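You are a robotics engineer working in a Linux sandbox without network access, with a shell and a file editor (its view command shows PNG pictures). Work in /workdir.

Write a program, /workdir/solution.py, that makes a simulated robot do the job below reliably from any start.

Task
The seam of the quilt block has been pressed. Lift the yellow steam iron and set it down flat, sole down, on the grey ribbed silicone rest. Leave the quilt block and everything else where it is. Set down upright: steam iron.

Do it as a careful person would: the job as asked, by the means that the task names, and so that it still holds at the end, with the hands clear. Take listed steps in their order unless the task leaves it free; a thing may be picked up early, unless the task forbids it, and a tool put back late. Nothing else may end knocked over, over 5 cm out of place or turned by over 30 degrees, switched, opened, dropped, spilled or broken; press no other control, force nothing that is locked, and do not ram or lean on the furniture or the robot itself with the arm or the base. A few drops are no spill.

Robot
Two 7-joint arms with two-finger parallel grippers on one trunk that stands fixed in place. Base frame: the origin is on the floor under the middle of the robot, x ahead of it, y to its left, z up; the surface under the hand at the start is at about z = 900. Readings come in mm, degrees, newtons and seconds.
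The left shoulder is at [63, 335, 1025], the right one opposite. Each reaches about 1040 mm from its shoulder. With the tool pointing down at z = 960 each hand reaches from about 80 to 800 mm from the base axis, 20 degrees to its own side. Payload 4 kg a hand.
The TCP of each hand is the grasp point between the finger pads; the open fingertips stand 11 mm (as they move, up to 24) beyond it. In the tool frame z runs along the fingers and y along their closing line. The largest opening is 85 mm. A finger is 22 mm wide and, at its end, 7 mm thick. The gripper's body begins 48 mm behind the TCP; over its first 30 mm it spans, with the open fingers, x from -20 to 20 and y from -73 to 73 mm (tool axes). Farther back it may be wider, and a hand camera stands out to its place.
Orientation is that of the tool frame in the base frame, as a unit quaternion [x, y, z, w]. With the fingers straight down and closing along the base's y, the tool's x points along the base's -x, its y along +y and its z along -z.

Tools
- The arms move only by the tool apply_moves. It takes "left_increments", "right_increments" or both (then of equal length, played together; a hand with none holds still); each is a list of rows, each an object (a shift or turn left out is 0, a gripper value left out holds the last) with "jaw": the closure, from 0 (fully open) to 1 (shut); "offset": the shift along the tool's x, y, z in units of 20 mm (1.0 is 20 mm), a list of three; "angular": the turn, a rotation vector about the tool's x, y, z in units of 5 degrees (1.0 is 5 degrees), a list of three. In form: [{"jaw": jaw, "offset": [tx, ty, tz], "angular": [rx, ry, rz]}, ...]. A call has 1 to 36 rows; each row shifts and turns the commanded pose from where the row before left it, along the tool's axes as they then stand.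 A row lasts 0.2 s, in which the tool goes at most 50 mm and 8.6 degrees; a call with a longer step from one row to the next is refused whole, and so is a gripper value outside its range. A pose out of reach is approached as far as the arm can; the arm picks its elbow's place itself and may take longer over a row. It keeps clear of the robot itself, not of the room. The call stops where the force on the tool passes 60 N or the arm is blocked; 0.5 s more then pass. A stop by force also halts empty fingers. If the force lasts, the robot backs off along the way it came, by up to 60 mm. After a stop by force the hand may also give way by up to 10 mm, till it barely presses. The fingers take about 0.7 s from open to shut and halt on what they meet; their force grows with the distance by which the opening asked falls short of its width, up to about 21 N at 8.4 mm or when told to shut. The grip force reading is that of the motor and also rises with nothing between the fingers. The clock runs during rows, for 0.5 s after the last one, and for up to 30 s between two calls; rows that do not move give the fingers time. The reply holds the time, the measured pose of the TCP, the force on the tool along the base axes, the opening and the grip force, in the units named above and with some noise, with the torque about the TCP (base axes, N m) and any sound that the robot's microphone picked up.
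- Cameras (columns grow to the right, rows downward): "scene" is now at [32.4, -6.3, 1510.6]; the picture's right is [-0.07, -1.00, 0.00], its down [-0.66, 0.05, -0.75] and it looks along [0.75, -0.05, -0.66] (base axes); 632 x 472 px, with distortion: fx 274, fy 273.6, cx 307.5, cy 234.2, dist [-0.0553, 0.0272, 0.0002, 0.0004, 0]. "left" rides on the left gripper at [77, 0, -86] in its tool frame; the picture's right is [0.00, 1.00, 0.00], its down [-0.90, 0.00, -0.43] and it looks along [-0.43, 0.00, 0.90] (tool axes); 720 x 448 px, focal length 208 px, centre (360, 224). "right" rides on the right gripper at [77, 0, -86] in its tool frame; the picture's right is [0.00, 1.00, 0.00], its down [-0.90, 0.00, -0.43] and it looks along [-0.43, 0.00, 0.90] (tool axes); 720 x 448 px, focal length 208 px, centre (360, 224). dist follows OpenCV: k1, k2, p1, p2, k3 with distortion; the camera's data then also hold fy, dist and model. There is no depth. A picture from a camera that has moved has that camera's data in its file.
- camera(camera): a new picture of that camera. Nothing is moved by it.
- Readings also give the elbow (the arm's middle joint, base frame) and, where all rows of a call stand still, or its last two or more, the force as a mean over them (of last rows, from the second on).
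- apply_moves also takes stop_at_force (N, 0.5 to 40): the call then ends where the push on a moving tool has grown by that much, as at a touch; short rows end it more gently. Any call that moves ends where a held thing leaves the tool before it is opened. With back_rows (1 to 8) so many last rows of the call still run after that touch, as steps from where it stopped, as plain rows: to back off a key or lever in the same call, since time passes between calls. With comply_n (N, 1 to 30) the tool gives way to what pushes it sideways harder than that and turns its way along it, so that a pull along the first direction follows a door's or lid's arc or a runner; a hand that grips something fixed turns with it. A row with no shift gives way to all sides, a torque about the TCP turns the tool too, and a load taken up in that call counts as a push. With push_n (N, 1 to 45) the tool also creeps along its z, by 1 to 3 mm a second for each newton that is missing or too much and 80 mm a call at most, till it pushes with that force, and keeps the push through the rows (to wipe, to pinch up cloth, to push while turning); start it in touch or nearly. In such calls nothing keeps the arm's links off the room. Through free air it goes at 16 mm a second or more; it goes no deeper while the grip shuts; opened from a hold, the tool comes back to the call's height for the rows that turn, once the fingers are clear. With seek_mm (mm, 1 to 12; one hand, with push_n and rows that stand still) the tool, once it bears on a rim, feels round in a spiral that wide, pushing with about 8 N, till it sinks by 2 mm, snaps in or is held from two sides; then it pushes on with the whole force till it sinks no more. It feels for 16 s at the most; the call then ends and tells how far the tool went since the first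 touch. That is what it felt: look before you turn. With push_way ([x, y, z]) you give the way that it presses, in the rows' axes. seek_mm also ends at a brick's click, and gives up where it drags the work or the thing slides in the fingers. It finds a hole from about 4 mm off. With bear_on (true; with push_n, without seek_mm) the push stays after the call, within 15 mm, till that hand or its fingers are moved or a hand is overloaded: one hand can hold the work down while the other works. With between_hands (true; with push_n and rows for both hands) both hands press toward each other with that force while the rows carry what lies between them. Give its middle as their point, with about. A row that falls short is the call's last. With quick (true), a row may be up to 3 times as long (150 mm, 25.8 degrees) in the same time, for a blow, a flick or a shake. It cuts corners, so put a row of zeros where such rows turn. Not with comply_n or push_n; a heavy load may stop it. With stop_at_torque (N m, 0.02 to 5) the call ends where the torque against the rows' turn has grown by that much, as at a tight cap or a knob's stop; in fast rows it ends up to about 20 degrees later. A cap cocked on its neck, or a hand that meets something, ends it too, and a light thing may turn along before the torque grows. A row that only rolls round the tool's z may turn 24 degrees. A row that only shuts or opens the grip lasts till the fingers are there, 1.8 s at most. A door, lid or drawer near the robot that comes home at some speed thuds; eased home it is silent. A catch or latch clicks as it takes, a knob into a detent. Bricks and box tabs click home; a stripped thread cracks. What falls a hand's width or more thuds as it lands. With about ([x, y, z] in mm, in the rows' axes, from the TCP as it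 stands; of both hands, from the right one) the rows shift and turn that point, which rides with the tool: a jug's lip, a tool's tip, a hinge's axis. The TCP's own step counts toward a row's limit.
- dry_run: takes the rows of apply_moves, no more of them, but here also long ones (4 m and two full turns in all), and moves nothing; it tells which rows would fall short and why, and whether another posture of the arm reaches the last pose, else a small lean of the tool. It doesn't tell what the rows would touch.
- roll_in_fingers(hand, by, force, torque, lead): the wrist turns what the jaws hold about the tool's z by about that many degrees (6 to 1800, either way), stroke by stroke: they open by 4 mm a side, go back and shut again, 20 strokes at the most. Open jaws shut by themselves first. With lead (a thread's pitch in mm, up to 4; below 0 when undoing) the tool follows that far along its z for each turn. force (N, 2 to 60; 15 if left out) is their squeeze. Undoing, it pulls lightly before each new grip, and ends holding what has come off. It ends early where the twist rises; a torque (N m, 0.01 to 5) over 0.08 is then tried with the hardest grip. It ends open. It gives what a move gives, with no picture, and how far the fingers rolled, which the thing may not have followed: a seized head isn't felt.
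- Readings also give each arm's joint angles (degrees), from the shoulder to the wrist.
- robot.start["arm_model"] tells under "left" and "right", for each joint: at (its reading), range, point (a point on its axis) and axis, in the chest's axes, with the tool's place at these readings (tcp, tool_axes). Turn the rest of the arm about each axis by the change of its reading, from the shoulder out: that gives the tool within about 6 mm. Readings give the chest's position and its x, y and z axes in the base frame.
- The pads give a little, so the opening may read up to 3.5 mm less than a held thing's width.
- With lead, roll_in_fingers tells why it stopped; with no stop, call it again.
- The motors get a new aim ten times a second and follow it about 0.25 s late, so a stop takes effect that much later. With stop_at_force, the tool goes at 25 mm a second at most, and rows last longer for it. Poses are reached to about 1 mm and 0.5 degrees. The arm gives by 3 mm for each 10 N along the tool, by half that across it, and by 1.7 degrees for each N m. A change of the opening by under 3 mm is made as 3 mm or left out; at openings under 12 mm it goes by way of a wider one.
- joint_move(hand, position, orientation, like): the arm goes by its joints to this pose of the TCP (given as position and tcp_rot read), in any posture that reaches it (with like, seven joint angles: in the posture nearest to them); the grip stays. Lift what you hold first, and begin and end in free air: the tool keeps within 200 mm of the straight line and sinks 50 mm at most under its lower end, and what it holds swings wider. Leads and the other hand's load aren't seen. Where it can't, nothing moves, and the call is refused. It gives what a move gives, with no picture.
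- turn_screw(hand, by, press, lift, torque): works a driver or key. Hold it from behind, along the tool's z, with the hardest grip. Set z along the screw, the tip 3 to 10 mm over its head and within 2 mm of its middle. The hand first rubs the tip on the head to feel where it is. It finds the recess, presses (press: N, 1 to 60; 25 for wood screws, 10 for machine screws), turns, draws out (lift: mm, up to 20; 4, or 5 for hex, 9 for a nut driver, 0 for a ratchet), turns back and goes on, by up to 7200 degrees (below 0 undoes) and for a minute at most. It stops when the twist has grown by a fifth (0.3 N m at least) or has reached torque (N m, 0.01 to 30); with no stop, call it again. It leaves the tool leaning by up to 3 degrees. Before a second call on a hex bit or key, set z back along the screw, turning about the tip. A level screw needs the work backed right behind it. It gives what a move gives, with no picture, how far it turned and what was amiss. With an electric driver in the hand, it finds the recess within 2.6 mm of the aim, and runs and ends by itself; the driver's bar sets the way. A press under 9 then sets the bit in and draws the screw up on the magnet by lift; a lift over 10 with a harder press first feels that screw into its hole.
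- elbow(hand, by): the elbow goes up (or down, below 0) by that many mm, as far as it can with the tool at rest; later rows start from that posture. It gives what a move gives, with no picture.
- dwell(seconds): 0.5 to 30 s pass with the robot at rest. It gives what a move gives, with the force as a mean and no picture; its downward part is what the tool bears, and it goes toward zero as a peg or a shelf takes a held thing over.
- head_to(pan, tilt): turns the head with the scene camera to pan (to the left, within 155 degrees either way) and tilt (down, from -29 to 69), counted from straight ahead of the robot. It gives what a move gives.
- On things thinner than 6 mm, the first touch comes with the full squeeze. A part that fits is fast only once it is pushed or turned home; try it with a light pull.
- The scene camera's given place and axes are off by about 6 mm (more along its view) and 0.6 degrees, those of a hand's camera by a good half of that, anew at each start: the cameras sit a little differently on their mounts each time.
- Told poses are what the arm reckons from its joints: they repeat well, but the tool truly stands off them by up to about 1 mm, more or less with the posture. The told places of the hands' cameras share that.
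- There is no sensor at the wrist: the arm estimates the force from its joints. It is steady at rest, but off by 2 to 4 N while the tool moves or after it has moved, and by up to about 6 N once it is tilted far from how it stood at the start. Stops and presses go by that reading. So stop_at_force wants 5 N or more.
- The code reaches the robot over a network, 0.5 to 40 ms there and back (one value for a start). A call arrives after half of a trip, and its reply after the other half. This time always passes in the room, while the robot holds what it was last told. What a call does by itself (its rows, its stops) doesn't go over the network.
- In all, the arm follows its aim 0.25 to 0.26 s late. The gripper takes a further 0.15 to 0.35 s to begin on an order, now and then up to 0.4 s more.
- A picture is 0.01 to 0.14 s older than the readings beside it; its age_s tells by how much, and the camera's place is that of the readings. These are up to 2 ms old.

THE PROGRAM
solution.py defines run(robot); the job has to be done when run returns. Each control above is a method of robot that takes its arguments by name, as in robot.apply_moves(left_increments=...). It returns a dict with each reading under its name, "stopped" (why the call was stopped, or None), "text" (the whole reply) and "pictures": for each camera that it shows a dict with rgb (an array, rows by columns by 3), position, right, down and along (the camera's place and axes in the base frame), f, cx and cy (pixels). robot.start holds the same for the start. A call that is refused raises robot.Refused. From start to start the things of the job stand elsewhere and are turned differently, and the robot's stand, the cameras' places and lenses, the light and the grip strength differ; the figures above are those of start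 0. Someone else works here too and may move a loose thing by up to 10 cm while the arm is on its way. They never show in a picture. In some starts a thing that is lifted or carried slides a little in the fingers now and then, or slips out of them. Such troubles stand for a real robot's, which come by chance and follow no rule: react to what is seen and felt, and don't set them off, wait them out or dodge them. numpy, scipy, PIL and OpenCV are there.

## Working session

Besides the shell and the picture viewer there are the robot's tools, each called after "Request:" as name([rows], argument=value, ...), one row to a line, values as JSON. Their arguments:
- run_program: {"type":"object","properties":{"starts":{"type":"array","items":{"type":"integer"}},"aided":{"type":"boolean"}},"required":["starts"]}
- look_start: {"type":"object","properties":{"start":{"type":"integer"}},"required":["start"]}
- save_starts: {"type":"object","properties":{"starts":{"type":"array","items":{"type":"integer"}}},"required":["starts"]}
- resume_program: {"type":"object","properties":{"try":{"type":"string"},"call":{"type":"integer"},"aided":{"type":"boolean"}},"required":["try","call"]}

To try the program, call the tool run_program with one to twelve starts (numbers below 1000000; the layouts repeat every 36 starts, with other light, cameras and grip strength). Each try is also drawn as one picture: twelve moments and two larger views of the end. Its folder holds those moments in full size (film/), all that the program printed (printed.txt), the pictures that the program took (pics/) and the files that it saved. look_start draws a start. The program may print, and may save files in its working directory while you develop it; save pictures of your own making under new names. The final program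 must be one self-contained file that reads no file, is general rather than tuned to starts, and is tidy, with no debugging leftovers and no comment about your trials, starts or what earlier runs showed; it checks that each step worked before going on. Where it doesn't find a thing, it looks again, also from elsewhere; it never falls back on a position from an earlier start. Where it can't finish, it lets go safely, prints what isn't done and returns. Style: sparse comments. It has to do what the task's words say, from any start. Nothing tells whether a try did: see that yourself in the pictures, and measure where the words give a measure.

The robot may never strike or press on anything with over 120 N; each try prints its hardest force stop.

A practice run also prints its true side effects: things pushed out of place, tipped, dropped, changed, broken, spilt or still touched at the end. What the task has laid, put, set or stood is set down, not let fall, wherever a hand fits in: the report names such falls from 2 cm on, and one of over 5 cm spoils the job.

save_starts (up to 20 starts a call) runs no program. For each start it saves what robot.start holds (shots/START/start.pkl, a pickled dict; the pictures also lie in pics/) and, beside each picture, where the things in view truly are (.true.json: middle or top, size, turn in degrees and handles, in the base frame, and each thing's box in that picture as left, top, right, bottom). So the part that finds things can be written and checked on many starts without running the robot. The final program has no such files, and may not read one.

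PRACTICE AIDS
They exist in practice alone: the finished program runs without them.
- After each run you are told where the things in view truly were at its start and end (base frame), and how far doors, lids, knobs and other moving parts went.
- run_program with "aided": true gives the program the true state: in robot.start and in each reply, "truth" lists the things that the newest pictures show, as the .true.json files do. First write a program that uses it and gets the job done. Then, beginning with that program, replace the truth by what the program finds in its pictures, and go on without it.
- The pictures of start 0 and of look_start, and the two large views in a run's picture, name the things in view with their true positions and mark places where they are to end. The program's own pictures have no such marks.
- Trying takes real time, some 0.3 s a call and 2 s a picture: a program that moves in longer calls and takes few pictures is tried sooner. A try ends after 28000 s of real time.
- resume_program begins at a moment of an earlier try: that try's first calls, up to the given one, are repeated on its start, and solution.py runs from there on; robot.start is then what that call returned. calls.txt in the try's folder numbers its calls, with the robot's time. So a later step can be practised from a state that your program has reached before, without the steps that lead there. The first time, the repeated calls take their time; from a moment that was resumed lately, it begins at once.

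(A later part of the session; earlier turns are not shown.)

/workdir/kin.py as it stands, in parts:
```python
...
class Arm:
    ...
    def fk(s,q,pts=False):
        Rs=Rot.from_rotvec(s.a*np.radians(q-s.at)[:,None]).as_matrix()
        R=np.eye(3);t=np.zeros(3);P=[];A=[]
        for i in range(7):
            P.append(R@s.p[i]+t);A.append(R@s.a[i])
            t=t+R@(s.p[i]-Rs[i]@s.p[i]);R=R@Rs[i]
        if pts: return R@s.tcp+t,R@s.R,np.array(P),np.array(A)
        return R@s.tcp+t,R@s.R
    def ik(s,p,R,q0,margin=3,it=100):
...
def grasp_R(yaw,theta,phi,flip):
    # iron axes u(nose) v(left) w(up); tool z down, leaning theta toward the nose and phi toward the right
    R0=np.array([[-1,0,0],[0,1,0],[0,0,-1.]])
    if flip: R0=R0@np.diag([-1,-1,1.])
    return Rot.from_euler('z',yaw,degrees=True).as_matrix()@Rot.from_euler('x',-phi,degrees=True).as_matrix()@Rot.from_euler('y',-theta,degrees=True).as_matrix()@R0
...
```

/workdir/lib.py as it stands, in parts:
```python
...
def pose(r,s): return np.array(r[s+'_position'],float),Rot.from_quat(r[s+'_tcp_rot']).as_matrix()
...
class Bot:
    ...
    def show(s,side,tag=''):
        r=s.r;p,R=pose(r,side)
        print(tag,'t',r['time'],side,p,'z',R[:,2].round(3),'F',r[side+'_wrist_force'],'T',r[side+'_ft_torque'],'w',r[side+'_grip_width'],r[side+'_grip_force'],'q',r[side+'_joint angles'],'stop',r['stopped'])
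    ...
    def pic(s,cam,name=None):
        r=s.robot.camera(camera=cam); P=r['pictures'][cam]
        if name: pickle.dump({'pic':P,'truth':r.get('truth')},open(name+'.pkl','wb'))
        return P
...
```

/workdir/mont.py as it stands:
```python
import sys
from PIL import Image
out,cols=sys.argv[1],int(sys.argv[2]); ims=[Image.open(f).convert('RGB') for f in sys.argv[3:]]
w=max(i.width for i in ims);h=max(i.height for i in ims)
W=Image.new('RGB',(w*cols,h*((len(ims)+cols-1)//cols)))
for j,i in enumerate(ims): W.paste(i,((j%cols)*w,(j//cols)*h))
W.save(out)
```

```bash
cd /workdir; cut -c1-260 runs/005_start12/printed.txt | head -28; cat runs/005_start12/calls.txt | cut -c1-150 | head -5
```

```text
go err 38.8 t 6.5 left [ 377.2  431.7 1194.5] z [ 0.003 -0.003 -1.   ] F [0.8, -1.2, -2.1] T [0.09, 0.02, 0.05] w 85.2 0.1 q [-68.7, 39.4, -115.3, 74.7, 40.4, 117.5, 175.5] stop None
go err 0.6 t 10.8 right [ 746.8 -147.2 1133.4] z [ 0.349  0.451 -0.821] F [0.8, 0.9, 0.6] T [-0.19, 0.01, 0.05] w 85.2 0.0 q [10.8, 39.7, 17.8, 43.9, -39.6, 76.9, 55.1] stop None
go err 1.2 t 12.3 right [ 781.7 -101.3 1053.1] z [ 0.361  0.449 -0.818] F [0.9, 0.1, -0.1] T [-0.1, -0.06, 0.11] w 85.2 0.0 q [15.1, 46.2, 18.6, 46.6, -41.8, 67.0, 56.5] stop None
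open t 13.4 right [ 781.5 -101.2 1053. ] z [ 0.361  0.447 -0.818] F [0.9, 0.1, -0.7] T [-0.06, -0.08, 0.11] w 85.2 0.1 q [15.1, 46.2, 18.6, 46.7, -41.8, 66.9, 56.5] stop None
    {'name': 'steam iron', 'centre': [791.0, -90.0, 997.0], 'size': [302.0, 129.0, 142.0], 'yaw': 52.0, 'tilt': 0, 'foot_top_z': [925.0, 1068.0], 'handles': [[770.0, -116.0, 1055.0]]}
closed t 15.5 right [ 781.8 -101.5 1053.2] z [ 0.362  0.45  -0.817] F [2.0, -0.4, -0.1] T [-0.07, -0.04, 0.1] w 35.1 34.2 q [15.1, 46.2, 18.6, 46.7, -41.8, 66.9, 56.5] stop None
closed t 16.6 right [ 781.7 -101.5 1053.2] z [ 0.362  0.45  -0.817] F [2.1, -0.5, -0.1] T [-0.07, -0.08, 0.08] w 35.1 34.1 q [15.1, 46.2, 18.7, 46.7, -41.8, 66.9, 56.5] stop None
    {'name': 'steam iron', 'centre': [791.0, -90.0, 997.0], 'size': [302.0, 129.0, 142.0], 'yaw': 52.0, 'tilt': 0, 'foot_top_z': [925.0, 1068.0], 'handles': [[770.0, -116.0, 1055.0]]}
go err 45.6 t 18.6 right [ 786.2 -100.  1056.7] z [ 0.303  0.436 -0.848] F [0.8, -0.2, -5.8] T [-0.21, 0.06, 0.14] w 35.1 33.5 q [13.6, 50.9, 18.5, 34.5, -39.8, 76.2, 50.5] stop stopped in row 5 (right hand): the arm was blocked; the commanded pose is now the 
lifted t 19.7 right [ 786.1 -100.2 1056.7] z [ 0.305  0.437 -0.846] F [2.5, 1.4, -3.9] T [-0.16, -0.03, 0.15] w 35.1 34.0 q [13.5, 50.8, 18.4, 34.7, -39.8, 76.0, 50.6] stop None
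    {'name': 'steam iron', 'centre': [795.0, -85.0, 1000.0], 'size': [302.0, 129.0, 142.0], 'yaw': 52.0, 'tilt': 3, 'foot_top_z': [919.0, 1080.0], 'handles': [[774.0, -115.0, 1056.0]]}
go err 1.7 t 26.1 right [ 399.6   80.8 1102.9] z [-0.034  0.576 -0.817] F [1.9, -0.5, -15.0] T [-0.35, 0.03, 0.29] w 35.1 33.9 q [36.8, 15.8, 4.4, 87.8, -35.9, 62.6, 73.0] stop None
over t 27.2 right [ 399.1   81.1 1103. ] z [-0.036  0.575 -0.817] F [1.2, 0.2, -15.0] T [-0.36, 0.03, 0.29] w 35.1 34.0 q [36.8, 15.8, 4.4, 87.8, -35.9, 62.7, 73.0] stop None
    {'name': 'steam iron', 'centre': [397.0, 108.0, 1048.0], 'size': [302.0, 129.0, 142.0], 'yaw': 93.0, 'tilt': 13, 'foot_top_z': [946.0, 1151.0], 'handles': [[400.0, 63.0, 1098.0]]}
    {'name': 'iron cord', 'centre': [493.0, 223.0, 926.0], 'corners': [[700.0, 528.0, 955.0], [700.0, 528.0, 955.0], [306.0, -24.0, 1002.0], [356.0, -44.0, 924.0]], 'top_z': 1039.0}
go err 2.2 t 28.9 right [ 397.5   82.5 1048.7] z [-0.031  0.568 -0.823] F [0.0, 0.4, -11.9] T [-0.29, 0.25, 0.1] w 35.1 33.9 q [36.2, 18.0, 2.8, 94.8, -38.1, 54.5, 78.7] stop None
near t 30.0 right [ 397.9   82.2 1048.7] z [-0.032  0.569 -0.822] F [0.0, 0.4, -12.2] T [-0.27, 0.27, 0.08] w 35.1 33.1 q [36.2, 18.0, 2.8, 94.8, -38.2, 54.5, 78.8] stop None
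    {'name': 'steam iron', 'centre': [397.0, 104.0, 993.0], 'size': [302.0, 129.0, 142.0], 'yaw': 93.0, 'tilt': 7, 'foot_top_z': [905.0, 1081.0], 'handles': [[399.0, 64.0, 1046.0]]}
    {'name': 'iron cord', 'centre': [498.0, 228.0, 919.0], 'corners': [[700.0, 528.0, 955.0], [566.0, 488.0, 906.0], [294.0, -26.0, 956.0], [356.0, -32.0, 908.0]], 'top_z': 997.0}
go err 15.0 t 32.2 right [ 399.7   84.2 1038.8] z [-0.023  0.58  -0.814] F [-0.2, 2.6, -9.6] T [-0.1, 0.15, -0.01] w 35.1 33.7 q [35.3, 18.5, 1.9, 96.6, -39.9, 52.0, 81.3] stop stopped in row 8 (right hand): the force on the tool changed by as much as was aske
down t 33.2 right [ 399.4   83.1 1039.6] z [-0.023  0.58  -0.814] F [0.5, 2.7, -8.7] T [-0.1, 0.16, 0.07] w 35.1 33.4 q [35.2, 18.3, 1.9, 96.7, -39.9, 52.1, 81.4] stop None
    {'name': 'steam iron', 'centre': [399.0, 101.0, 983.0], 'size': [302.0, 129.0, 142.0], 'yaw': 93.0, 'tilt': 3, 'foot_top_z': [904.0, 1062.0], 'handles': [[400.0, 65.0, 1040.0]]}
    {'name': 'iron cord', 'centre': [497.0, 227.0, 918.0], 'corners': [[700.0, 528.0, 955.0], [567.0, 488.0, 906.0], [294.0, -30.0, 955.0], [356.0, -32.0, 908.0]], 'top_z': 995.0}
opened t 35.8 right [ 399.    83.3 1039.5] z [-0.022  0.582 -0.813] F [0.7, 0.9, 0.1] T [-0.28, 0.1, 0.04] w 85.2 0.1 q [35.1, 18.3, 1.7, 96.7, -39.9, 52.0, 81.7] stop None
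go err 1.7 t 37.5 right [ 401.3   48.1 1146.9] z [-0.024  0.575 -0.818] F [0.8, 0.8, -0.5] T [-0.14, 0.07, 0.15] w 85.2 0.0 q [32.5, 12.2, 3.6, 84.4, -34.0, 69.6, 72.0] stop None
end t 38.6 right [ 400.9   48.2 1146.7] z [-0.026  0.574 -0.818] F [0.7, 0.8, -0.2] T [-0.16, 0.07, 0.17] w 85.2 0.0 q [32.5, 12.2, 3.6, 84.4, -34.1, 69.6, 72.1] stop None
    {'name': 'steam iron', 'centre': [400.0, 106.0, 977.0], 'size': [302.0, 129.0, 142.0], 'yaw': 93.0, 'tilt': 0, 'foot_top_z': [906.0, 1048.0], 'handles': [[401.0, 72.0, 1035.0]]}
    {'name': 'iron cord', 'centre': [497.0, 228.0, 918.0], 'corners': [[700.0, 528.0, 955.0], [567.0, 488.0, 906.0], [295.0, -26.0, 955.0], [356.0, -32.0, 908.0]], 'top_z': 996.0}
1 1.2 s head_to
2 6.5 s apply_moves
3 10.8 s apply_moves
4 10.8 s camera
5 12.3 s apply_moves
```

View /workdir/runs/005_start12/film.png

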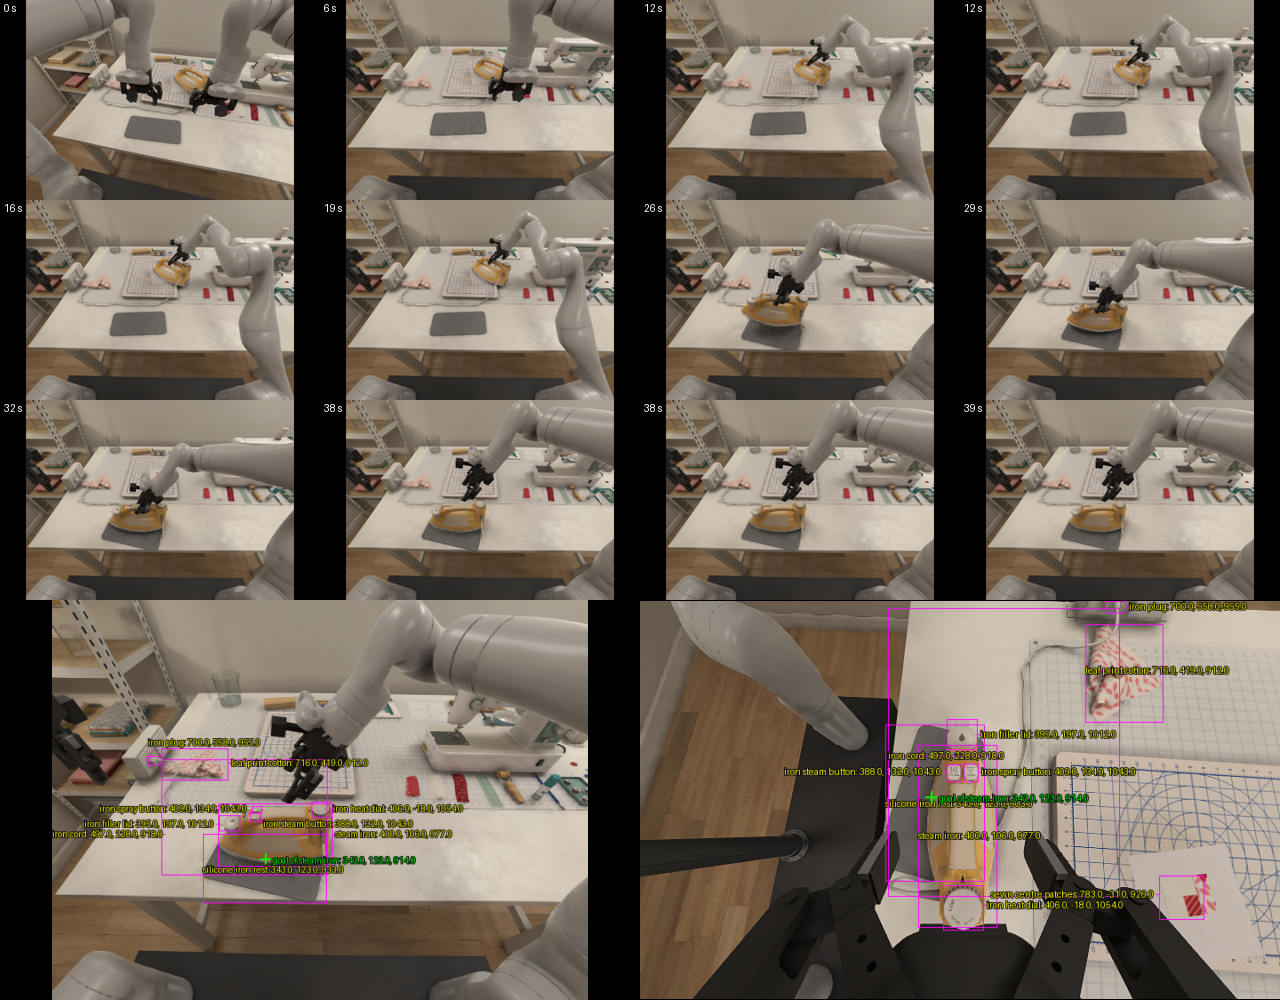

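```bash
cd /workdir; cat runs/005_start12/calls.txt | tr '\n' ';'; ls runs/005_start12/pics/*.png; grep -n blocked runs/005_start12/printed.txt; cat > body.py <<'E'
def run(robot):
    b=Bot(robot)
    p,R=pose(b.r,'right')
    for k in range(8):
        b.r=robot.apply_moves(right_increments=[{'offset':(R.T@[0,0,4]/20).tolist()},{},{},{}]); b.show('right',str(k)); print(b.r['right_elbow'])
    print(b.r['text'])
    b.pic('scene')
E
cat lib.py body.py > solution.py; cd runs/005_start12; python3 ../../mont.py ../../pics/a.png 2 pics/004_right.png pics/0{09,13,14}_*.png $(ls pics/*.png | tail -2)
```

```text
1 1.2 s head_to;2 6.5 s apply_moves;3 10.8 s apply_moves;4 10.8 s camera;5 12.3 s apply_moves;6 12.4 s camera;7 13.4 s dwell;8 15.5 s apply_moves;9 15.5 s camera;10 15.6 s camera;11 16.6 s dwell;12 18.6 s apply_moves;13 18.7 s camera;14 19.7 s dwell;15 19.7 s camera;16 26.1 s apply_moves;17 26.1 s camera;18 27.2 s dwell;19 27.2 s camera;20 28.9 s apply_moves;21 28.9 s camera;22 30.0 s dwell;23 32.2 s apply_moves;24 32.2 s camera;25 33.2 s dwell;26 35.8 s apply_moves;27 37.5 s apply_moves;28 37.5 s camera;29 38.6 s dwell;30 38.6 s camera;runs/005_start12/pics/000_left.png
runs/005_start12/pics/000_right.png
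runs/005_start12/pics/000_scene.png
runs/005_start12/pics/005_right.png
runs/005_start12/pics/008_scene.png
runs/005_start12/pics/011_right.png
runs/005_start12/pics/012_scene.png
runs/005_start12/pics/015_scene.png
runs/005_start12/pics/017_right.png
runs/005_start12/pics/020_scene.png
runs/005_start12/pics/022_right.png
runs/005_start12/pics/024_scene.png
runs/005_start12/pics/027_scene.png
runs/005_start12/pics/032_scene.png
runs/005_start12/pics/034_right.png
9:go err 45.6 t 18.6 right [ 786.2 -100.  1056.7] z [ 0.303  0.436 -0.848] F [0.8, -0.2, -5.8] T [-0.21, 0.06, 0.14] w 35.1 33.5 q [13.6, 50.9, 18.5, 34.5, -39.8, 76.2, 50.5] stop stopped in row 5 (right hand): the arm was blocked; the commanded pose is now the measured oneTraceback (most recent call last):
  File "/workdir/runs/005_start12/../../mont.py", line 3, in <module>
    out,cols=sys.argv[1],int(sys.argv[2]); ims=[Image.open(f).convert('RGB') for f in sys.argv[3:]]
                                                ~~~~~~~~~~^^^
    fp = builtins.open(filename, "rb")
FileNotFoundError: [Errno 2] No such file or directory: 'pics/004_right.png'
```

View /workdir/pics/a.png

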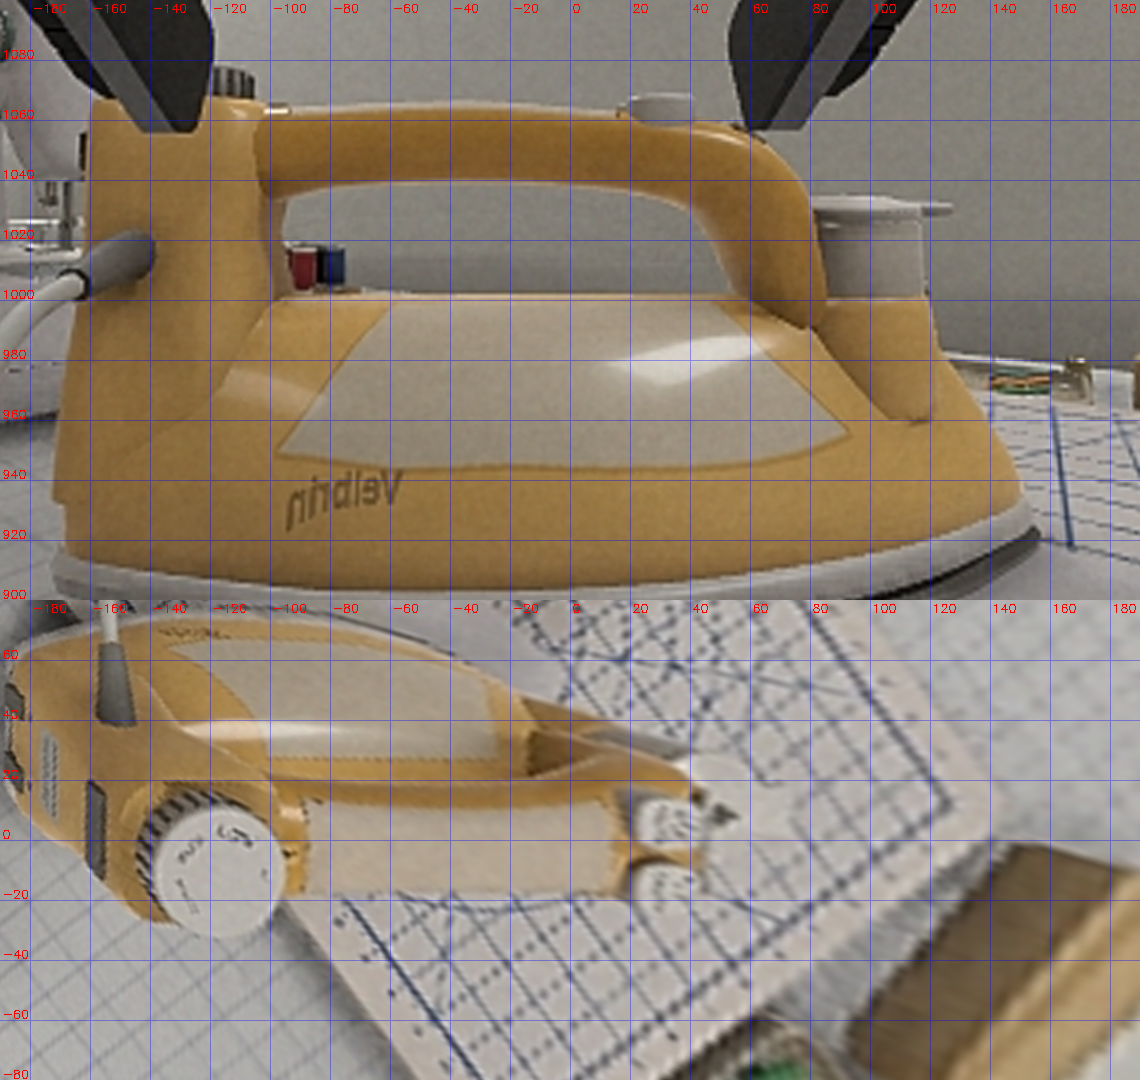

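```bash
cd /workdir/runs/005_start12; python3 ../../mont.py ../../pics/a.png 2 pics/005_right.png pics/011_right.png pics/015_scene.png pics/020_scene.png pics/032_scene.png pics/034_right.png
```

```text
(no output)
```

View /workdir/pics/a.png

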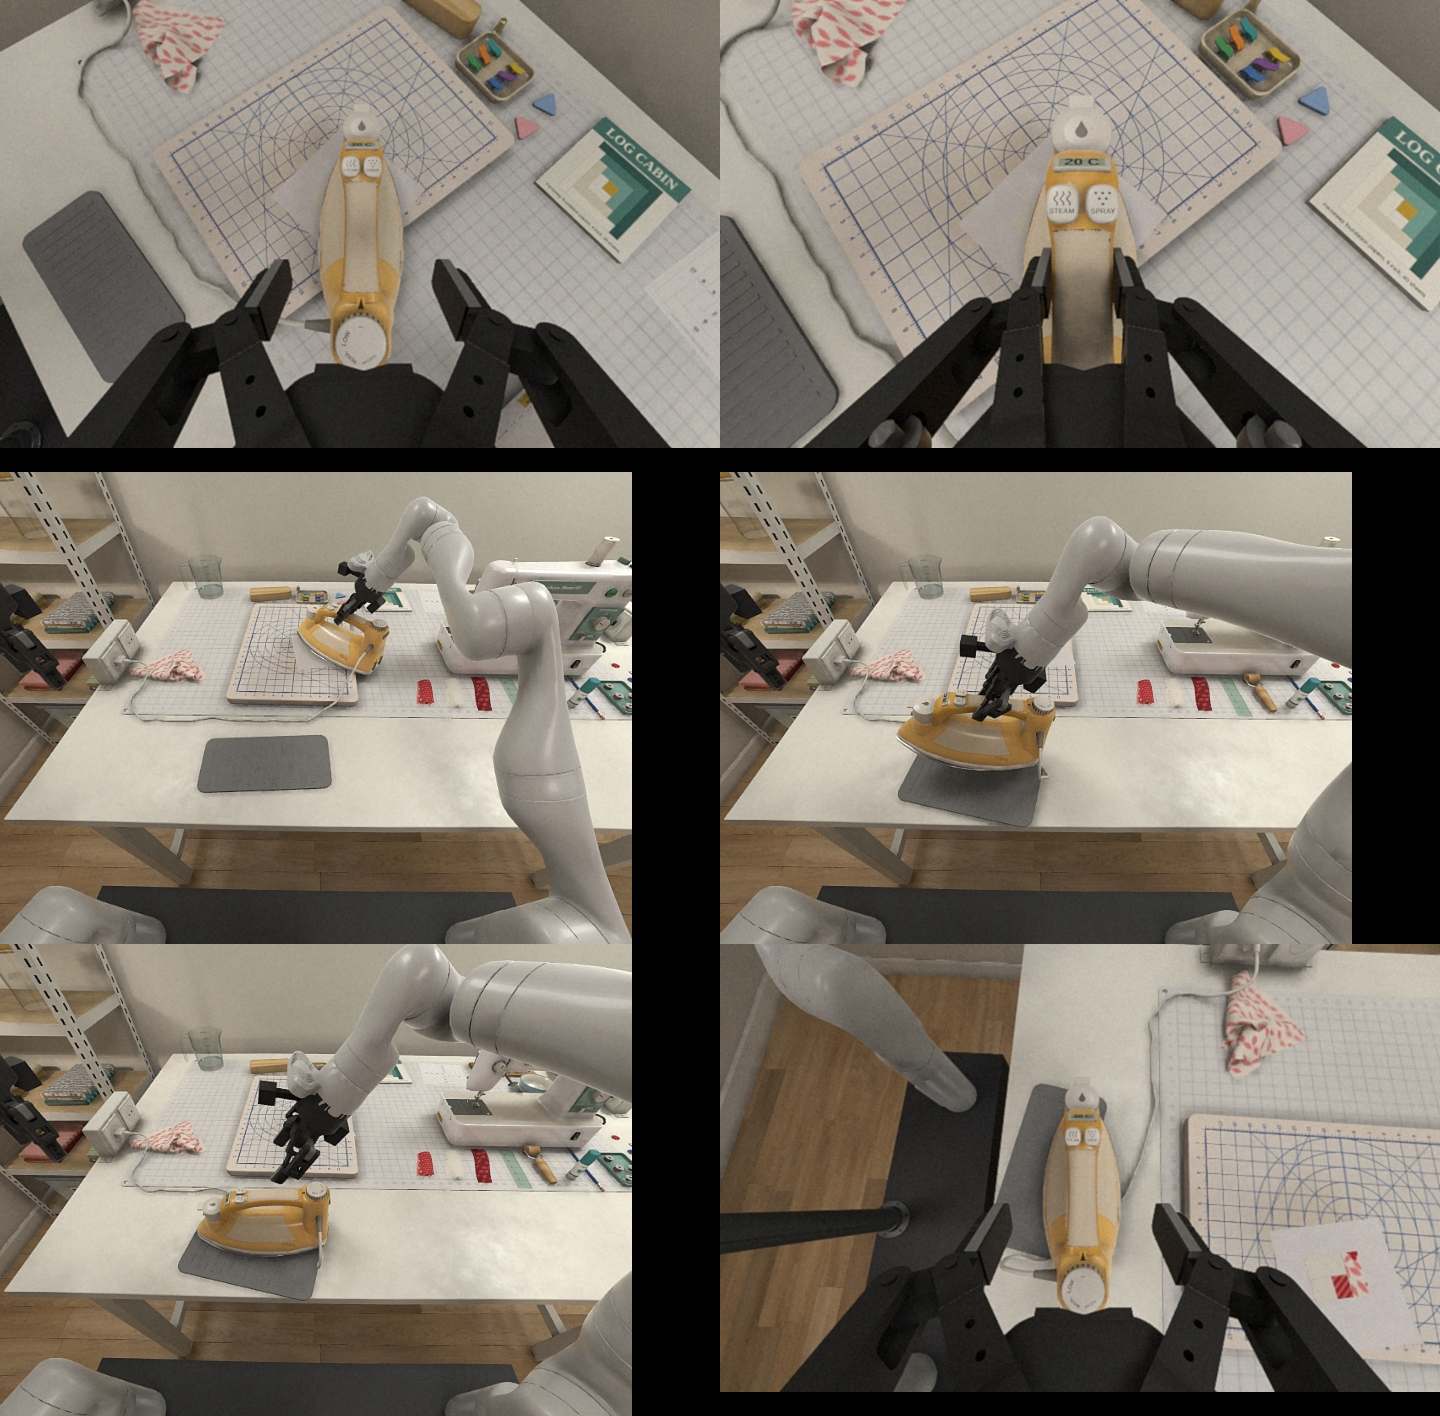

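Request:
resume_program(try="005_start12", call=11, aided=true)

```text
start 12: the program ran to its end; ended at 28 s after 9 calls; force stops 0; side effects: iron is still touched; picture: runs/006_start12/film.png
truly, at the start (base frame, mm): steam iron middle [791.0, -90.0, 997.0], turned 52.0 degrees; silicone iron rest middle [398.0, 97.0, 903.0], turned 3.0 degrees; iron cord middle [569.0, 215.0, 921.0]; iron heat dial middle [714.0, -187.0, 1073.0], turned to 0.0 degrees (shut 0.0, open 210.0); checked fabric strip middle [633.0, -332.0, 903.0], its own corners [[588.0, -301.0, 903.0], [588.0, -339.0, 903.0], [679.0, -360.0, 903.0], [678.0, -323.0, 903.0]], 100% lying open; flowered fabric strip middle [634.0, -337.0, 904.0], its own corners [[589.0, -307.0, 904.0], [590.0, -344.0, 904.0], [680.0, -365.0, 903.0], [679.0, -328.0, 903.0]], 100% lying open; dotted fabric strip middle [636.0, -340.0, 906.0], its own corners [[587.0, -317.0, 906.0], [592.0, -352.0, 903.0], [685.0, -363.0, 904.0], [679.0, -326.0, 903.0]], 100% lying open
truly, at the end (base frame, mm): steam iron middle [794.0, -86.0, 998.0], turned 52.0 degrees; silicone iron rest middle [398.0, 97.0, 903.0], turned 3.0 degrees; iron steam button middle [802.0, -60.0, 1065.0], slid to -0.0 (shut 0.0, open 4.0); iron spray button middle [819.0, -73.0, 1065.0], slid to -0.0 (shut 0.0, open 4.0); iron filler lid middle [850.0, -15.0, 1036.0], turned to -0.0 degrees (shut 0.0, open 88.0); iron heat dial middle [717.0, -186.0, 1071.0], turned to 0.0 degrees (shut 0.0, open 210.0); started quilt block middle [802.0, -41.0, 926.0], its own corners [[700.0, 32.0, 926.0], [729.0, -143.0, 925.0], [904.0, -114.0, 930.0], [875.0, 61.0, 926.0]], 100% lying open; sewn centre patches middle [783.0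, -31.0, 926.0], its own corners [[749.0, -5.0, 926.0], [760.0, -68.0, 926.0], [817.0, -58.0, 926.0], [807.0, 5.0, 926.0]], 100% lying open; pressing board middle [834.0, 40.0, 914.0], turned -91.0 degrees; checked fabric strip middle [633.0, -332.0, 903.0], its own corners [[588.0, -301.0, 903.0], [588.0, -339.0, 903.0], [679.0, -360.0, 903.0], [678.0, -323.0, 903.0]], 100% lying open; flowered fabric strip middle [634.0, -337.0, 904.0], its own corners [[589.0, -307.0, 904.0], [590.0, -344.0, 904.0], [680.0, -365.0, 903.0], [679.0, -328.0, 903.0]], 100% lying open; dotted fabric strip middle [636.0, -340.0, 906.0], its own corners [[587.0, -317.0, 906.0], [592.0, -352.0, 903.0], [685.0, -363.0, 904.0], [679.0, -326.0, 903.0]], 100% lying open; bobbin cover middle [799.0, -452.0, 990.0], slid to 0.0 (shut 0.0, open 45.0); tailor chalk middle [1139.0, -138.0, 905.0], turned -125.0 degrees; pale dotted fabric strip middle [633.0, -417.0, 903.0], its own corners [[579.0, -383.0, 903.0], [578.0, -420.0, 903.0], [687.0, -449.0, 903.0], [688.0, -411.0, 903.0]], 100% lying open; pale flowered fabric strip middle [635.0, -421.0, 904.0], its own corners [[577.0, -394.0, 904.0], [581.0, -431.0, 903.0], [692.0, -446.0, 903.0], [689.0, -408.0, 903.0]], 100% lying open
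truly, parts that move: iron heat dial turns from 0 (shut) to 210 (open) degrees: 0 at the start, 0 to 0 on the way, 0 at the end; iron spray button slides from 0 (shut) to 4 (open) mm: -0 at the start, -0 to -0 on the way, -0 at the end; iron steam button slides from 0 (shut) to 4 (open) mm: -0 at the start, -0 to -0 on the way, -0 at the end; iron filler lid turns from 0 (shut) to 88 (open) degrees: -0 at the start, -0 to -0 on the way, -0 at the end; bobbin cover slides from 0 (shut) to 45 (open) mm: 0 at the start, 0 to 0 on the way, 0 at the end; thread tension dial turns from -90 (shut) to 90 (open) degrees: -0 at the start, -0 to -0 on the way, -0 at the end
 None
[355.9, -255.9, 1314.0]
1 t 19.3 right [ 782.5 -100.9 1053.9] z [ 0.353  0.448 -0.821] F [0.5, 0.1, -12.9] T [-0.1, 0.08, 0.12] w 35.1 34.4 q [15.0, 46.7, 18.7, 45.3, -41.5, 68.0, 55.6] stop None
[359.0, -256.0, 1311.9]
2 t 20.6 right [ 782.6 -101.1 1053.9] z [ 0.352  0.446 -0.822] F [1.4, -0.7, -12.7] T [-0.28, 0.03, 0.13] w 35.1 34.1 q [14.9, 46.9, 18.7, 44.7, -41.4, 68.5, 55.3] stop None
[360.1, -256.1, 1311.1]
3 t 21.9 right [ 782.8 -101.  1053.9] z [ 0.346  0.446 -0.825] F [0.9, -1.6, -13.2] T [-0.28, -0.04, 0.13] w 35.1 33.7 q [14.9, 47.1, 18.8, 44.2, -41.3, 68.9, 55.0] stop None
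[361.0, -255.9, 1310.1]
4 t 23.2 right [ 782.9 -100.4 1055.8] z [ 0.341  0.449 -0.826] F [1.1, 0.3, -12.3] T [-0.14, 0.15, 0.14] w 35.1 33.7 q [14.6, 47.5, 18.7, 43.0, -41.3, 70.0, 54.3] stop None
[363.3, -257.0, 1307.3]
5 t 24.6 right [ 783.3 -100.7 1055.7] z [ 0.338  0.448 -0.828] F [1.2, 0.6, -12.5] T [-0.15, 0.12, 0.15] w 35.1 34.0 q [14.5, 47.9, 18.7, 42.2, -41.2, 70.6, 53.9] stop None
[365.0, -256.9, 1306.0]
6 t 25.9 right [ 783.2 -101.  1056. ] z [ 0.333  0.445 -0.831] F [1.6, 0.1, -12.2] T [-0.16, 0.12, 0.17] w 35.1 33.6 q [14.5, 48.0, 18.7, 41.7, -41.1, 71.1, 53.6] stop None
[365.9, -257.0, 1305.0]
7 t 27.7 right [ 784.4  -99.5 1055.2] z [ 0.329  0.441 -0.835] F [0.1, 0.8, -5.6] T [-0.3, 0.08, 0.05] w 35.1 33.6 q [14.5, 48.7, 18.6, 40.1, -40.4, 71.9, 52.7] stop stopped in row 4 (right hand): the arm was blocked; the commanded pose is now the measured one
[369.0, -256.1, 1301.0]
time: 27.7
left_position: [377.3, 431.1, 1194.5]
left_tcp_rot: [0.23, 0.973, -0.001, 0.002]
left_wrist_force: [-0.4, 0.8, -2.0]
left_mean force: [0.22, 0.65, -2.13]
left_ft_torque: [-0.19, -0.27, -0.05]
left_grip_width: 85.2
left_grip_force: 0.1
left_joint angles: [-68.6, 39.3, -115.3, 74.7, 40.4, 117.4, 175.4]
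left_elbow: [141.9, 579.2, 1354.1]
right_position: [784.4, -99.5, 1055.2]
right_tcp_rot: [0.862, 0.418, 0.255, -0.132]
right_wrist_force: [0.1, 0.8, -5.6]
right_mean force: [0.99, 0.08, -12.4]
right_ft_torque: [-0.3, 0.08, 0.05]
right_grip_width: 35.1
right_grip_force: 33.6
right_joint angles: [14.5, 48.7, 18.6, 40.1, -40.4, 71.9, 52.7]
right_elbow: [369.0, -256.1, 1301.0]
right joints allow a turn about the tool's z of: [230.0, -130.0]
chest position: [-0.0, -0.0, 1024.8]
chest axes: [[1.0, 0.0, -0.0001], [0.0, 1.0, 0.0], [0.0001, 0.0, 1.0]]
head pan, tilt: [0.1, 48.0]
stops so far: 1
stopped in row 4 (right hand): the arm was blocked; the commanded pose is now the measured one
```

```bash
cd /workdir; ls; cut -c1-220 runs/006_start12/printed.txt | head -4
cat >> kin.py <<'E'
E
cat > torque.py <<'E'
import numpy as np,pickle
from kin import *
# rough link masses (kg) and where they sit along the arm
def torques(A,q,load=0):
    t,R,P,Ax=A.fk(np.array(q,float),True)
    S,E,Wr=P[1],P[3],P[5]; z=R[:,2]
    pts=[(2,1.164,S+(E-S)*0.238),(3,1.164,S+(E-S)*0.78),(4,0.930,E+(Wr-E)*0.24),(5,0.678,E+(Wr-E)*0.865),(6,0.678,Wr+z*45),(7,0.5,Wr+z*136),(7,1.05,Wr+z*220),(7,load/9.81,t)]
    return np.array([sum(np.cross((c-P[j])/1000,[0,0,-9.81*m])@Ax[j] for k,m,c in pts if k>j) for j in range(7)])
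if __name__=='__main__':
    st=pickle.load(open('shots/12/start.pkl','rb'));A=Arm(st,'right')
    for q,l in[([15.0,46.7,18.7,45.3,-41.5,68.0,55.6],12.7),([14.5,48.0,18.7,41.7,-41.1,71.1,53.6],12.2),([14.5,48.0,18.7,41.7,-41.1,71.1,53.6],0),([36.8,15.8,4.4,87.8,-35.9,62.7,73.0],14.5)]:
        print(torques(A,q,l).round(1))
E
python3 torque.py
```

```text
body.py
kin.py
lib.py
mont.py
pics
rect.py
runs
shots
solution.py
start0
tab.py
0 t 17.9 right [ 781.9 -101.6 1053.5] z [ 0.361  0.448 -0.818] F [0.6, -0.7, -6.7] T [-0.05, -0.08, 0.09] w 35.1 34.0 q [15.1, 46.3, 18.7, 46.4, -41.7, 67.2, 56.2] stop None
[355.9, -255.9, 1314.0]
1 t 19.3 right [ 782.5 -100.9 1053.9] z [ 0.353  0.448 -0.821] F [0.5, 0.1, -12.9] T [-0.1, 0.08, 0.12] w 35.1 34.4 q [15.0, 46.7, 18.7, 45.3, -41.5, 68.0, 55.6] stop None
[359.0, -256.0, 1311.9]
[ 0.  35.4  0.  15.6  3.1  2.3 -0. ]
[ 0.  35.3  0.2 15.2  3.   2.2 -0. ]
[ 0.  26.1 -0.3 10.2  1.4  1.  -0. ]
[ 0.  23.3  0.9 15.7  3.8  1.2  0. ]
```

```bash
cd /workdir; cat > opt.py <<'E'
import numpy as np,pickle
from kin import *
from torque import torques
st=pickle.load(open('shots/12/start.pkl','rb'))
def family(A,p,R,q0,n=40):
    q,e=A.ik(p,R,q0)
    if e>1: return []
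    out=[q]
    for sg in(1,-1):
        c=q.copy();prev=None
        for k in range(n):
            t,Q,P,Ax=A.fk(c,True)
            J=np.vstack([np.cross(Ax,t-P).T,200*Ax.T]);v=np.linalg.svd(J)[2][-1]
            v=v*sg*np.sign(v[2]) if prev is None else v*np.sign(v@prev)
            prev=v
            c2,e=A.ik(p,R,c+v*6)
            if e>1 or np.linalg.norm(c2-c)<2:break
            c=c2;out.append(c)
    return out
if __name__=='__main__':
    A=Arm(st,'right')
    for H in[(870,-67),(870,-117),(820,-117),(770,-116)]:
        p=np.array([*H,1060.]);print(H)
        for th,ph in[(35,0),(45,0),(35,20),(45,20),(35,35),(45,35),(35,50),(45,50),(20,60),(35,70),(45,90)]:
            F=family(A,p,grasp_R(52,th,ph,1),[15,46,18,45,-41,67,56])
            if not F: print('  ',th,ph,'none');continue
            T=np.array([torques(A,q,15) for q in F]);E=np.array([A.fk(q,True)[2][3] for q in F])
            top=E[:,2].argmax();s=f'   {th} {ph} elbow-up {abs(T[top,1]):.1f}'
            for nm,ok in(('out',(F[top][2]-np.array(F)[:,2])>0),('in',(F[top][2]-np.array(F)[:,2])<0)):
                ok=ok&(E[:,2]>1040)
                if ok.any():
                    i=np.where(ok)[0][abs(T[ok,1]).argmin()]
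                    s+=f' | {nm} {T[i,[1,2,4,5]].round(1)} E{E[i].round(0)} q{F[i].round(0)}'
            print(s)
E
python3 opt.py
```

```text
(870, -67)
   35 0 none
   45 0 elbow-up 41.8 | out [41.4  7.3  3.2  4.4] E[ 445. -327. 1195.] q[  2.  67. -60.  16.  29.  68.  38.] | in [41.8  3.2  4.   3.6] E[ 428. -277. 1221.] q[  9.  62.  11.  18. -43.  70.  49.]
   35 20 elbow-up 41.0 | out [40.7  7.  -0.3  5. ] E[ 428. -308. 1228.] q[  5.  62. -60.  28.  54.  62.  28.] | in [40.8 -6.2  2.2  4.5] E[ 388. -153. 1221.] q[ 30.  61.  71.  31. -77.  70.  60.]
   45 20 elbow-up 40.0 | out [38.5 12.1 -0.4  5.9] E[ 429. -382. 1220.] q[ -7.  63. -73.  45.  63.  49.  23.] | in [39.3 -8.8  4.2  3.7] E[ 371. -129. 1225.] q[ 34.  61.  74.  49. -94.  65.  78.]
   35 35 elbow-up 39.8 | out [39.1  9.8 -3.   4.5] E[ 424. -338. 1236.] q[  0.  61. -68.  48.  83.  55.  11.] | in [ 37.9 -12.    2.    5.3] E[ 337.  -81. 1220.] q[ 44.  61.  79.  51. -79.  55.  75.]
   45 35 elbow-up 39.1 | out [37.2 13.2 -2.6  5.1] E[ 423. -393. 1228.] q[ -8.  62. -73.  59.  87.  43.   7.] | in [ 36.9 -12.9   4.    4.1] E[ 335.  -75. 1215.] q[  44.   62.   81.   62. -100.   55.   95.]
   35 50 elbow-up 38.9 | out [38.2 11.1 -5.2  2.5] E[ 430. -347. 1225.] q[ -1.  62. -71.  61. 109.  56.  -3.] | in [ 35.3 -15.8   1.8   6.1] E[ 299.  -32. 1201.] q[ 53.  64.  83.  64. -85.  40.  89.]
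   45 50 elbow-up 38.4 | out [36.5 13.6 -4.5  2.6] E[ 424. -393. 1227.] q[ -8.  62. -71.  69. 113.  43.  -9.] | in [ 34.9 -15.7   3.9   4.1] E[ 305.  -36. 1201.] q[  52.   64.   82.   72. -110.   43.  114.]
   20 60 elbow-up 39.9 | out [40.  -3.4 -4.9  1. ] E[ 349. -161. 1279.] q[31. 53. -0. 51. 64. 46. -3.] | in [ 36.3 -16.5  -2.1   6.2] E[ 295.  -10. 1165.] q[ 55.  70.  85.  53. -47.  40.  52.]
   35 70 elbow-up 38.5 | out [37.9 12.4 -7.   0. ] E[ 453. -350. 1174.] q[ -1.  70. -76.  72. -38. -68. 168.] | in [ 33.2 -19.    1.6  -5.9] E[ 267.   12. 1155.] q[ 60.  71.  84.  75.  73. -20. -63.]
   45 90 elbow-up 38.6 | out [36.4 15.9 -7.1  1.1] E[ 469. -403. 1093.] q[ -9.  82. -81.  82.  -6. -66. 172.] | in [ 32.8 -20.2   4.2  -0.2] E[ 278.   28. 1062.] q[ 60.  84.  90.  85.   7. -32.  -2.]
(870, -117)
   35 0 none
   45 0 elbow-up 41.2 | out [40.6  8.4  3.4  4.2] E[ 440. -366. 1201.] q[ -4.  66. -61.  20.  27.  68.  41.] | in [41.2  3.3  4.3  3.2] E[ 424. -303. 1234.] q[  5.  60.  10.  22. -44.  70.  54.]
   35 20 elbow-up 40.2 | out [39.6  8.6 -0.2  5. ] E[ 424. -355. 1234.] q[ -2.  61. -64.  34.  55.  61.  29.] | in [39.8 -7.1  2.8  4.1] E[ 389. -163. 1227.] q[ 29.  60.  73.  37. -82.  71.  68.]
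   45 20 elbow-up 39.3 | out [37.4 12.9 -0.1  5.9] E[ 420. -420. 1224.] q[-13.  63. -73.  49.  60.  48.  26.] | in [38.6 -9.1  4.6  3.2] E[ 380. -145. 1226.] q[ 32.  61.  77.  52. -98.  69.  84.]
   35 35 elbow-up 38.9 | out [37.8 11.2 -2.9  4.6] E[ 419. -383. 1238.] q[ -7.  60. -72.  53.  83.  54.  13.] | in [ 36.8 -12.4   2.6   4.9] E[ 343.  -93. 1227.] q[ 42.  60.  80.  56. -84.  56.  83.]
   45 35 elbow-up 38.3 | out [35.9 14.  -2.3  5.3] E[ 411. -431. 1235.] q[-15.  61. -73.  62.  84.  40.  11.] | in [ 36.2 -12.9   4.6   3.5] E[ 347.  -91. 1219.] q[  41.   62.   82.   66. -104.   59.  101.]
   35 50 elbow-up 38.0 | out [36.8 12.1 -5.   2.5] E[ 420. -389. 1235.] q[ -8.  61. -72.  66. 108.  54.  -3.] | in [ 34.2 -16.    2.6   5.5] E[ 308.  -43. 1207.] q[ 51.  63.  84.  69. -92.  42.  99.]
   45 50 elbow-up 37.6 | out [35.3 12.8 -3.7  2.3] E[ 396. -414. 1264.] q[-13.  56. -62.  73. 108.  34. -11.] | in [ 34.1 -15.4   4.5   3.2] E[ 318.  -55. 1212.] q[  49.   63.   82.   76. -114.   46.  122.]
   20 60 elbow-up 38.8 | out [39.  -2.4 -4.6  0.5] E[ 347. -195. 1301.] q[26. 49. -3. 59. 70. 42. -7.] | in [ 34.5 -17.2  -1.1   6.7] E[ 294.  -16. 1180.] q[ 55.  68.  84.  61. -53.  35.  62.]
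   35 70 elbow-up 37.5 | out [36.5 13.2 -6.8  0.4] E[ 441. -392. 1193.] q[ -8.  67. -74.  78. -39. -64. 165.] | in [ 32.1 -19.2   2.6  -4.5] E[ 280.    5. 1154.] q[ 58.  71.  87.  81.  59. -26. -48.]
   45 90 elbow-up 37.8 | out [35.1 16.8 -7.   1.1] E[ 458. -449. 1092.] q[-15.  82. -82.  87.  -5. -63. 172.] | in [ 32.1 -20.    5.   -0.1] E[ 298.   15. 1064.] q[ 57.  84.  91.  90.   7. -40.  -1.]
(820, -117)
   35 0 elbow-up 39.2 | out [38.6  8.3  2.4  3.8] E[ 427. -362. 1229.] q[ -4.  62. -62.  25.  35.  75.  33.] | in [39.3  2.2  3.3  2.9] E[ 401. -285. 1267.] q[  8.  55.  10.  27. -34.  75.  49.]
   45 0 elbow-up 38.0 | out [35.8 13.2  2.3  4.9] E[ 413. -438. 1228.] q[-15.  62. -73.  45.  39.  58.  29.] | in [38.   2.4  4.3  2.5] E[ 372. -300. 1305.] q[  7.  48.   8.  47. -46.  60.  64.]
   35 20 elbow-up 37.1 | out [35.5 11.7 -1.1  4.8] E[ 403. -403. 1258.] q[-10.  57. -71.  53.  63.  58.  17.] | in [ 35.7 -10.    3.3   3.5] E[ 342. -121. 1258.] q[ 38.  56.  75.  56. -81.  69.  78.]
   45 20 elbow-up 36.3 | out [33.3 14.4 -0.8  5.8] E[ 392. -453. 1252.] q[-19.  58. -74.  64.  64.  44.  16.] | in [ 34.8 -10.9   5.    2.5] E[ 340. -114. 1253.] q[ 39.  56.  78.  67. -97.  69.  92.]
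   35 35 elbow-up 35.9 | out [34.1 12.5 -3.5  3.9] E[ 397. -411. 1264.] q[-12.  56. -73.  67.  87.  54.   2.] | in [ 32.7 -13.7   3.1   4.4] E[ 298.  -69. 1254.] q[ 49.  56.  81.  70. -84.  54.  91.]
   45 35 elbow-up 35.4 | out [32.2 14.7 -3.   4.5] E[ 387. -454. 1260.] q[-19.  57. -74.  75.  90.  40.  -1.] | in [ 32.3 -13.6   4.8   2.8] E[ 304.  -74. 1252.] q[  48.   56.   80.   78. -103.   57.  109.]
   35 50 elbow-up 35.2 | out [33.4 13.  -5.5  1.6] E[ 405. -411. 1252.] q[-12.  58. -75.  78. 112.  58. -12.] | in [ 30.3 -16.    2.8   4.8] E[ 262.  -33. 1244.] q[ 58.  58.  81.  81. -93.  37. 108.]
   45 50 elbow-up 34.8 | out [31.7 14.9 -4.8 -1.7] E[ 394. -453. 1250.] q[-19.  58. -75.  84. -62. -45. 163.] | in [ 30.4 -15.7   4.8  -2.4] E[ 278.  -39. 1237.] q[ 55.  59.  82.  87.  64. -46. -50.]
   20 60 elbow-up 36.0 | out [36.2 -2.5 -4.6 -0.7] E[ 313. -197. 1334.] q[ 29.  43.  -2.  71.  76.  41. -17.] | in [ 30.5 -18.3  -0.6   6.8] E[ 246.    6. 1197.] q[ 63.  65.  85.  73. -56.  31.  69.]
   35 70 elbow-up 34.8 | out [33.6 13.2 -7.   1.3] E[ 427. -401. 1219.] q[ -9.  63. -73.  88. -40. -70. 159.] | in [ 28.5 -19.3   3.   -3. ] E[ 238.   19. 1180.] q[ 65.  67.  85.  91.  51. -26. -35.]
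   45 90 elbow-up 35.2 | out [32.4 17.  -7.4  1.1] E[ 454. -462. 1095.] q[-17.  81. -83.  97.  -5. -72. 172.] | in [ 28.9 -20.2   5.5   0. ] E[ 263.   36. 1068.] q[ 63.  83.  91. 100.   7. -45.   0.]
(770, -116)
   35 0 elbow-up 36.1 | out [34.1 12.   1.6  4.2] E[ 400. -421. 1256.] q[-13.  57. -71.  47.  42.  67.  22.] | in [35.8 -6.6  4.2  1.7] E[ 362. -168. 1269.] q[ 30.  54.  69.  51. -82.  86.  68.]
   45 0 elbow-up 34.9 | out [31.5 14.9  1.5  5.2] E[ 384. -476. 1250.] q[-23.  58. -76.  61.  42.  51.  21.] | in [34.5 -8.4  5.5  1. ] E[ 354. -148. 1265.] q[ 33.  54.  75.  64. -96.  85.  80.]
   35 20 elbow-up 34.1 | out [31.6 12.4 -1.6  4.6] E[ 373. -427. 1289.] q[-16.  52. -71.  67.  63.  54.   9.] | in [ 31.8 -11.3   3.6   3.1] E[ 297.  -97. 1283.] q[ 46.  51.  78.  70. -80.  67.  84.]
   45 20 elbow-up 33.4 | out [29.4 14.8 -1.4  5.5] E[ 364. -474. 1278.] q[-24.  54. -75.  76.  67.  40.   6.] | in [ 31.  -11.7   5.2   1.8] E[ 299.  -95. 1279.] q[ 46.  52.  79.  79. -96.  68.  99.]
   35 35 elbow-up 33.0 | out [30.5 12.4 -3.9  3.1] E[ 367. -423. 1297.] q[-15.  51. -72.  78.  87.  52.  -7.] | in [ 28.7 -13.4   3.1   4.1] E[ 250.  -64. 1291.] q[ 56.  50.  78.  82. -81.  48.  96.]
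   45 35 elbow-up 32.5 | out [28.6 14.5 -3.4  3.5] E[ 360. -467. 1286.] q[-23.  52. -75.  86.  95.  39. -12.] | in [ 28.6 -13.1   4.8   2. ] E[ 259.  -71. 1290.] q[  54.   50.   78.   89. -101.   53.  116.]
   35 50 elbow-up 32.3 | out [30.4 10.6 -5.2  0.2] E[ 356. -395. 1317.] q[-11.  47. -63.  88. 106.  50. -24.] | in [ 26.5 -15.7   2.9   4.2] E[ 217.  -26. 1271.] q[ 64.  53.  81.  91. -95.  34. 115.]
   45 50 elbow-up 32.0 | out [28.5 14.6 -5.2 -0.6] E[ 374. -463. 1272.] q[-21.  55. -76.  95. -59. -48. 154.] | in [ 26.8 -15.    4.8  -1.3] E[ 235.  -38. 1272.] q[ 61.  53.  81.  98.  63. -44. -42.]
   20 60 elbow-up 33.2 | out [33.5 -2.4 -4.6 -1.6] E[ 281. -201. 1359.] q[ 32.  37.  -2.  82.  80.  42. -25.] | in [ 26.7 -18.2  -0.4   6.9] E[ 198.   15. 1222.] q[ 70.  61.  84.  84. -54.  26.  71.]
   35 70 elbow-up 32.1 | out [31.  12.6 -7.   2.1] E[ 411. -401. 1245.] q[-10.  59. -72.  98. -42. -74. 152.] | in [ 25.1 -18.6   3.1  -1.4] E[ 195.   23. 1209.] q[ 71.  63.  84. 101.  42. -25. -22.]
   45 90 elbow-up 32.8 | out [30.  16.4 -7.6  1.5] E[ 450. -463. 1112.] q[-17.  79. -82. 106.  -7. -81. 169.] | in [ 26.  -19.8   5.8   0.7] E[ 226.   51. 1089.] q[ 68.  80.  89. 110.   5. -48.   5.]
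```

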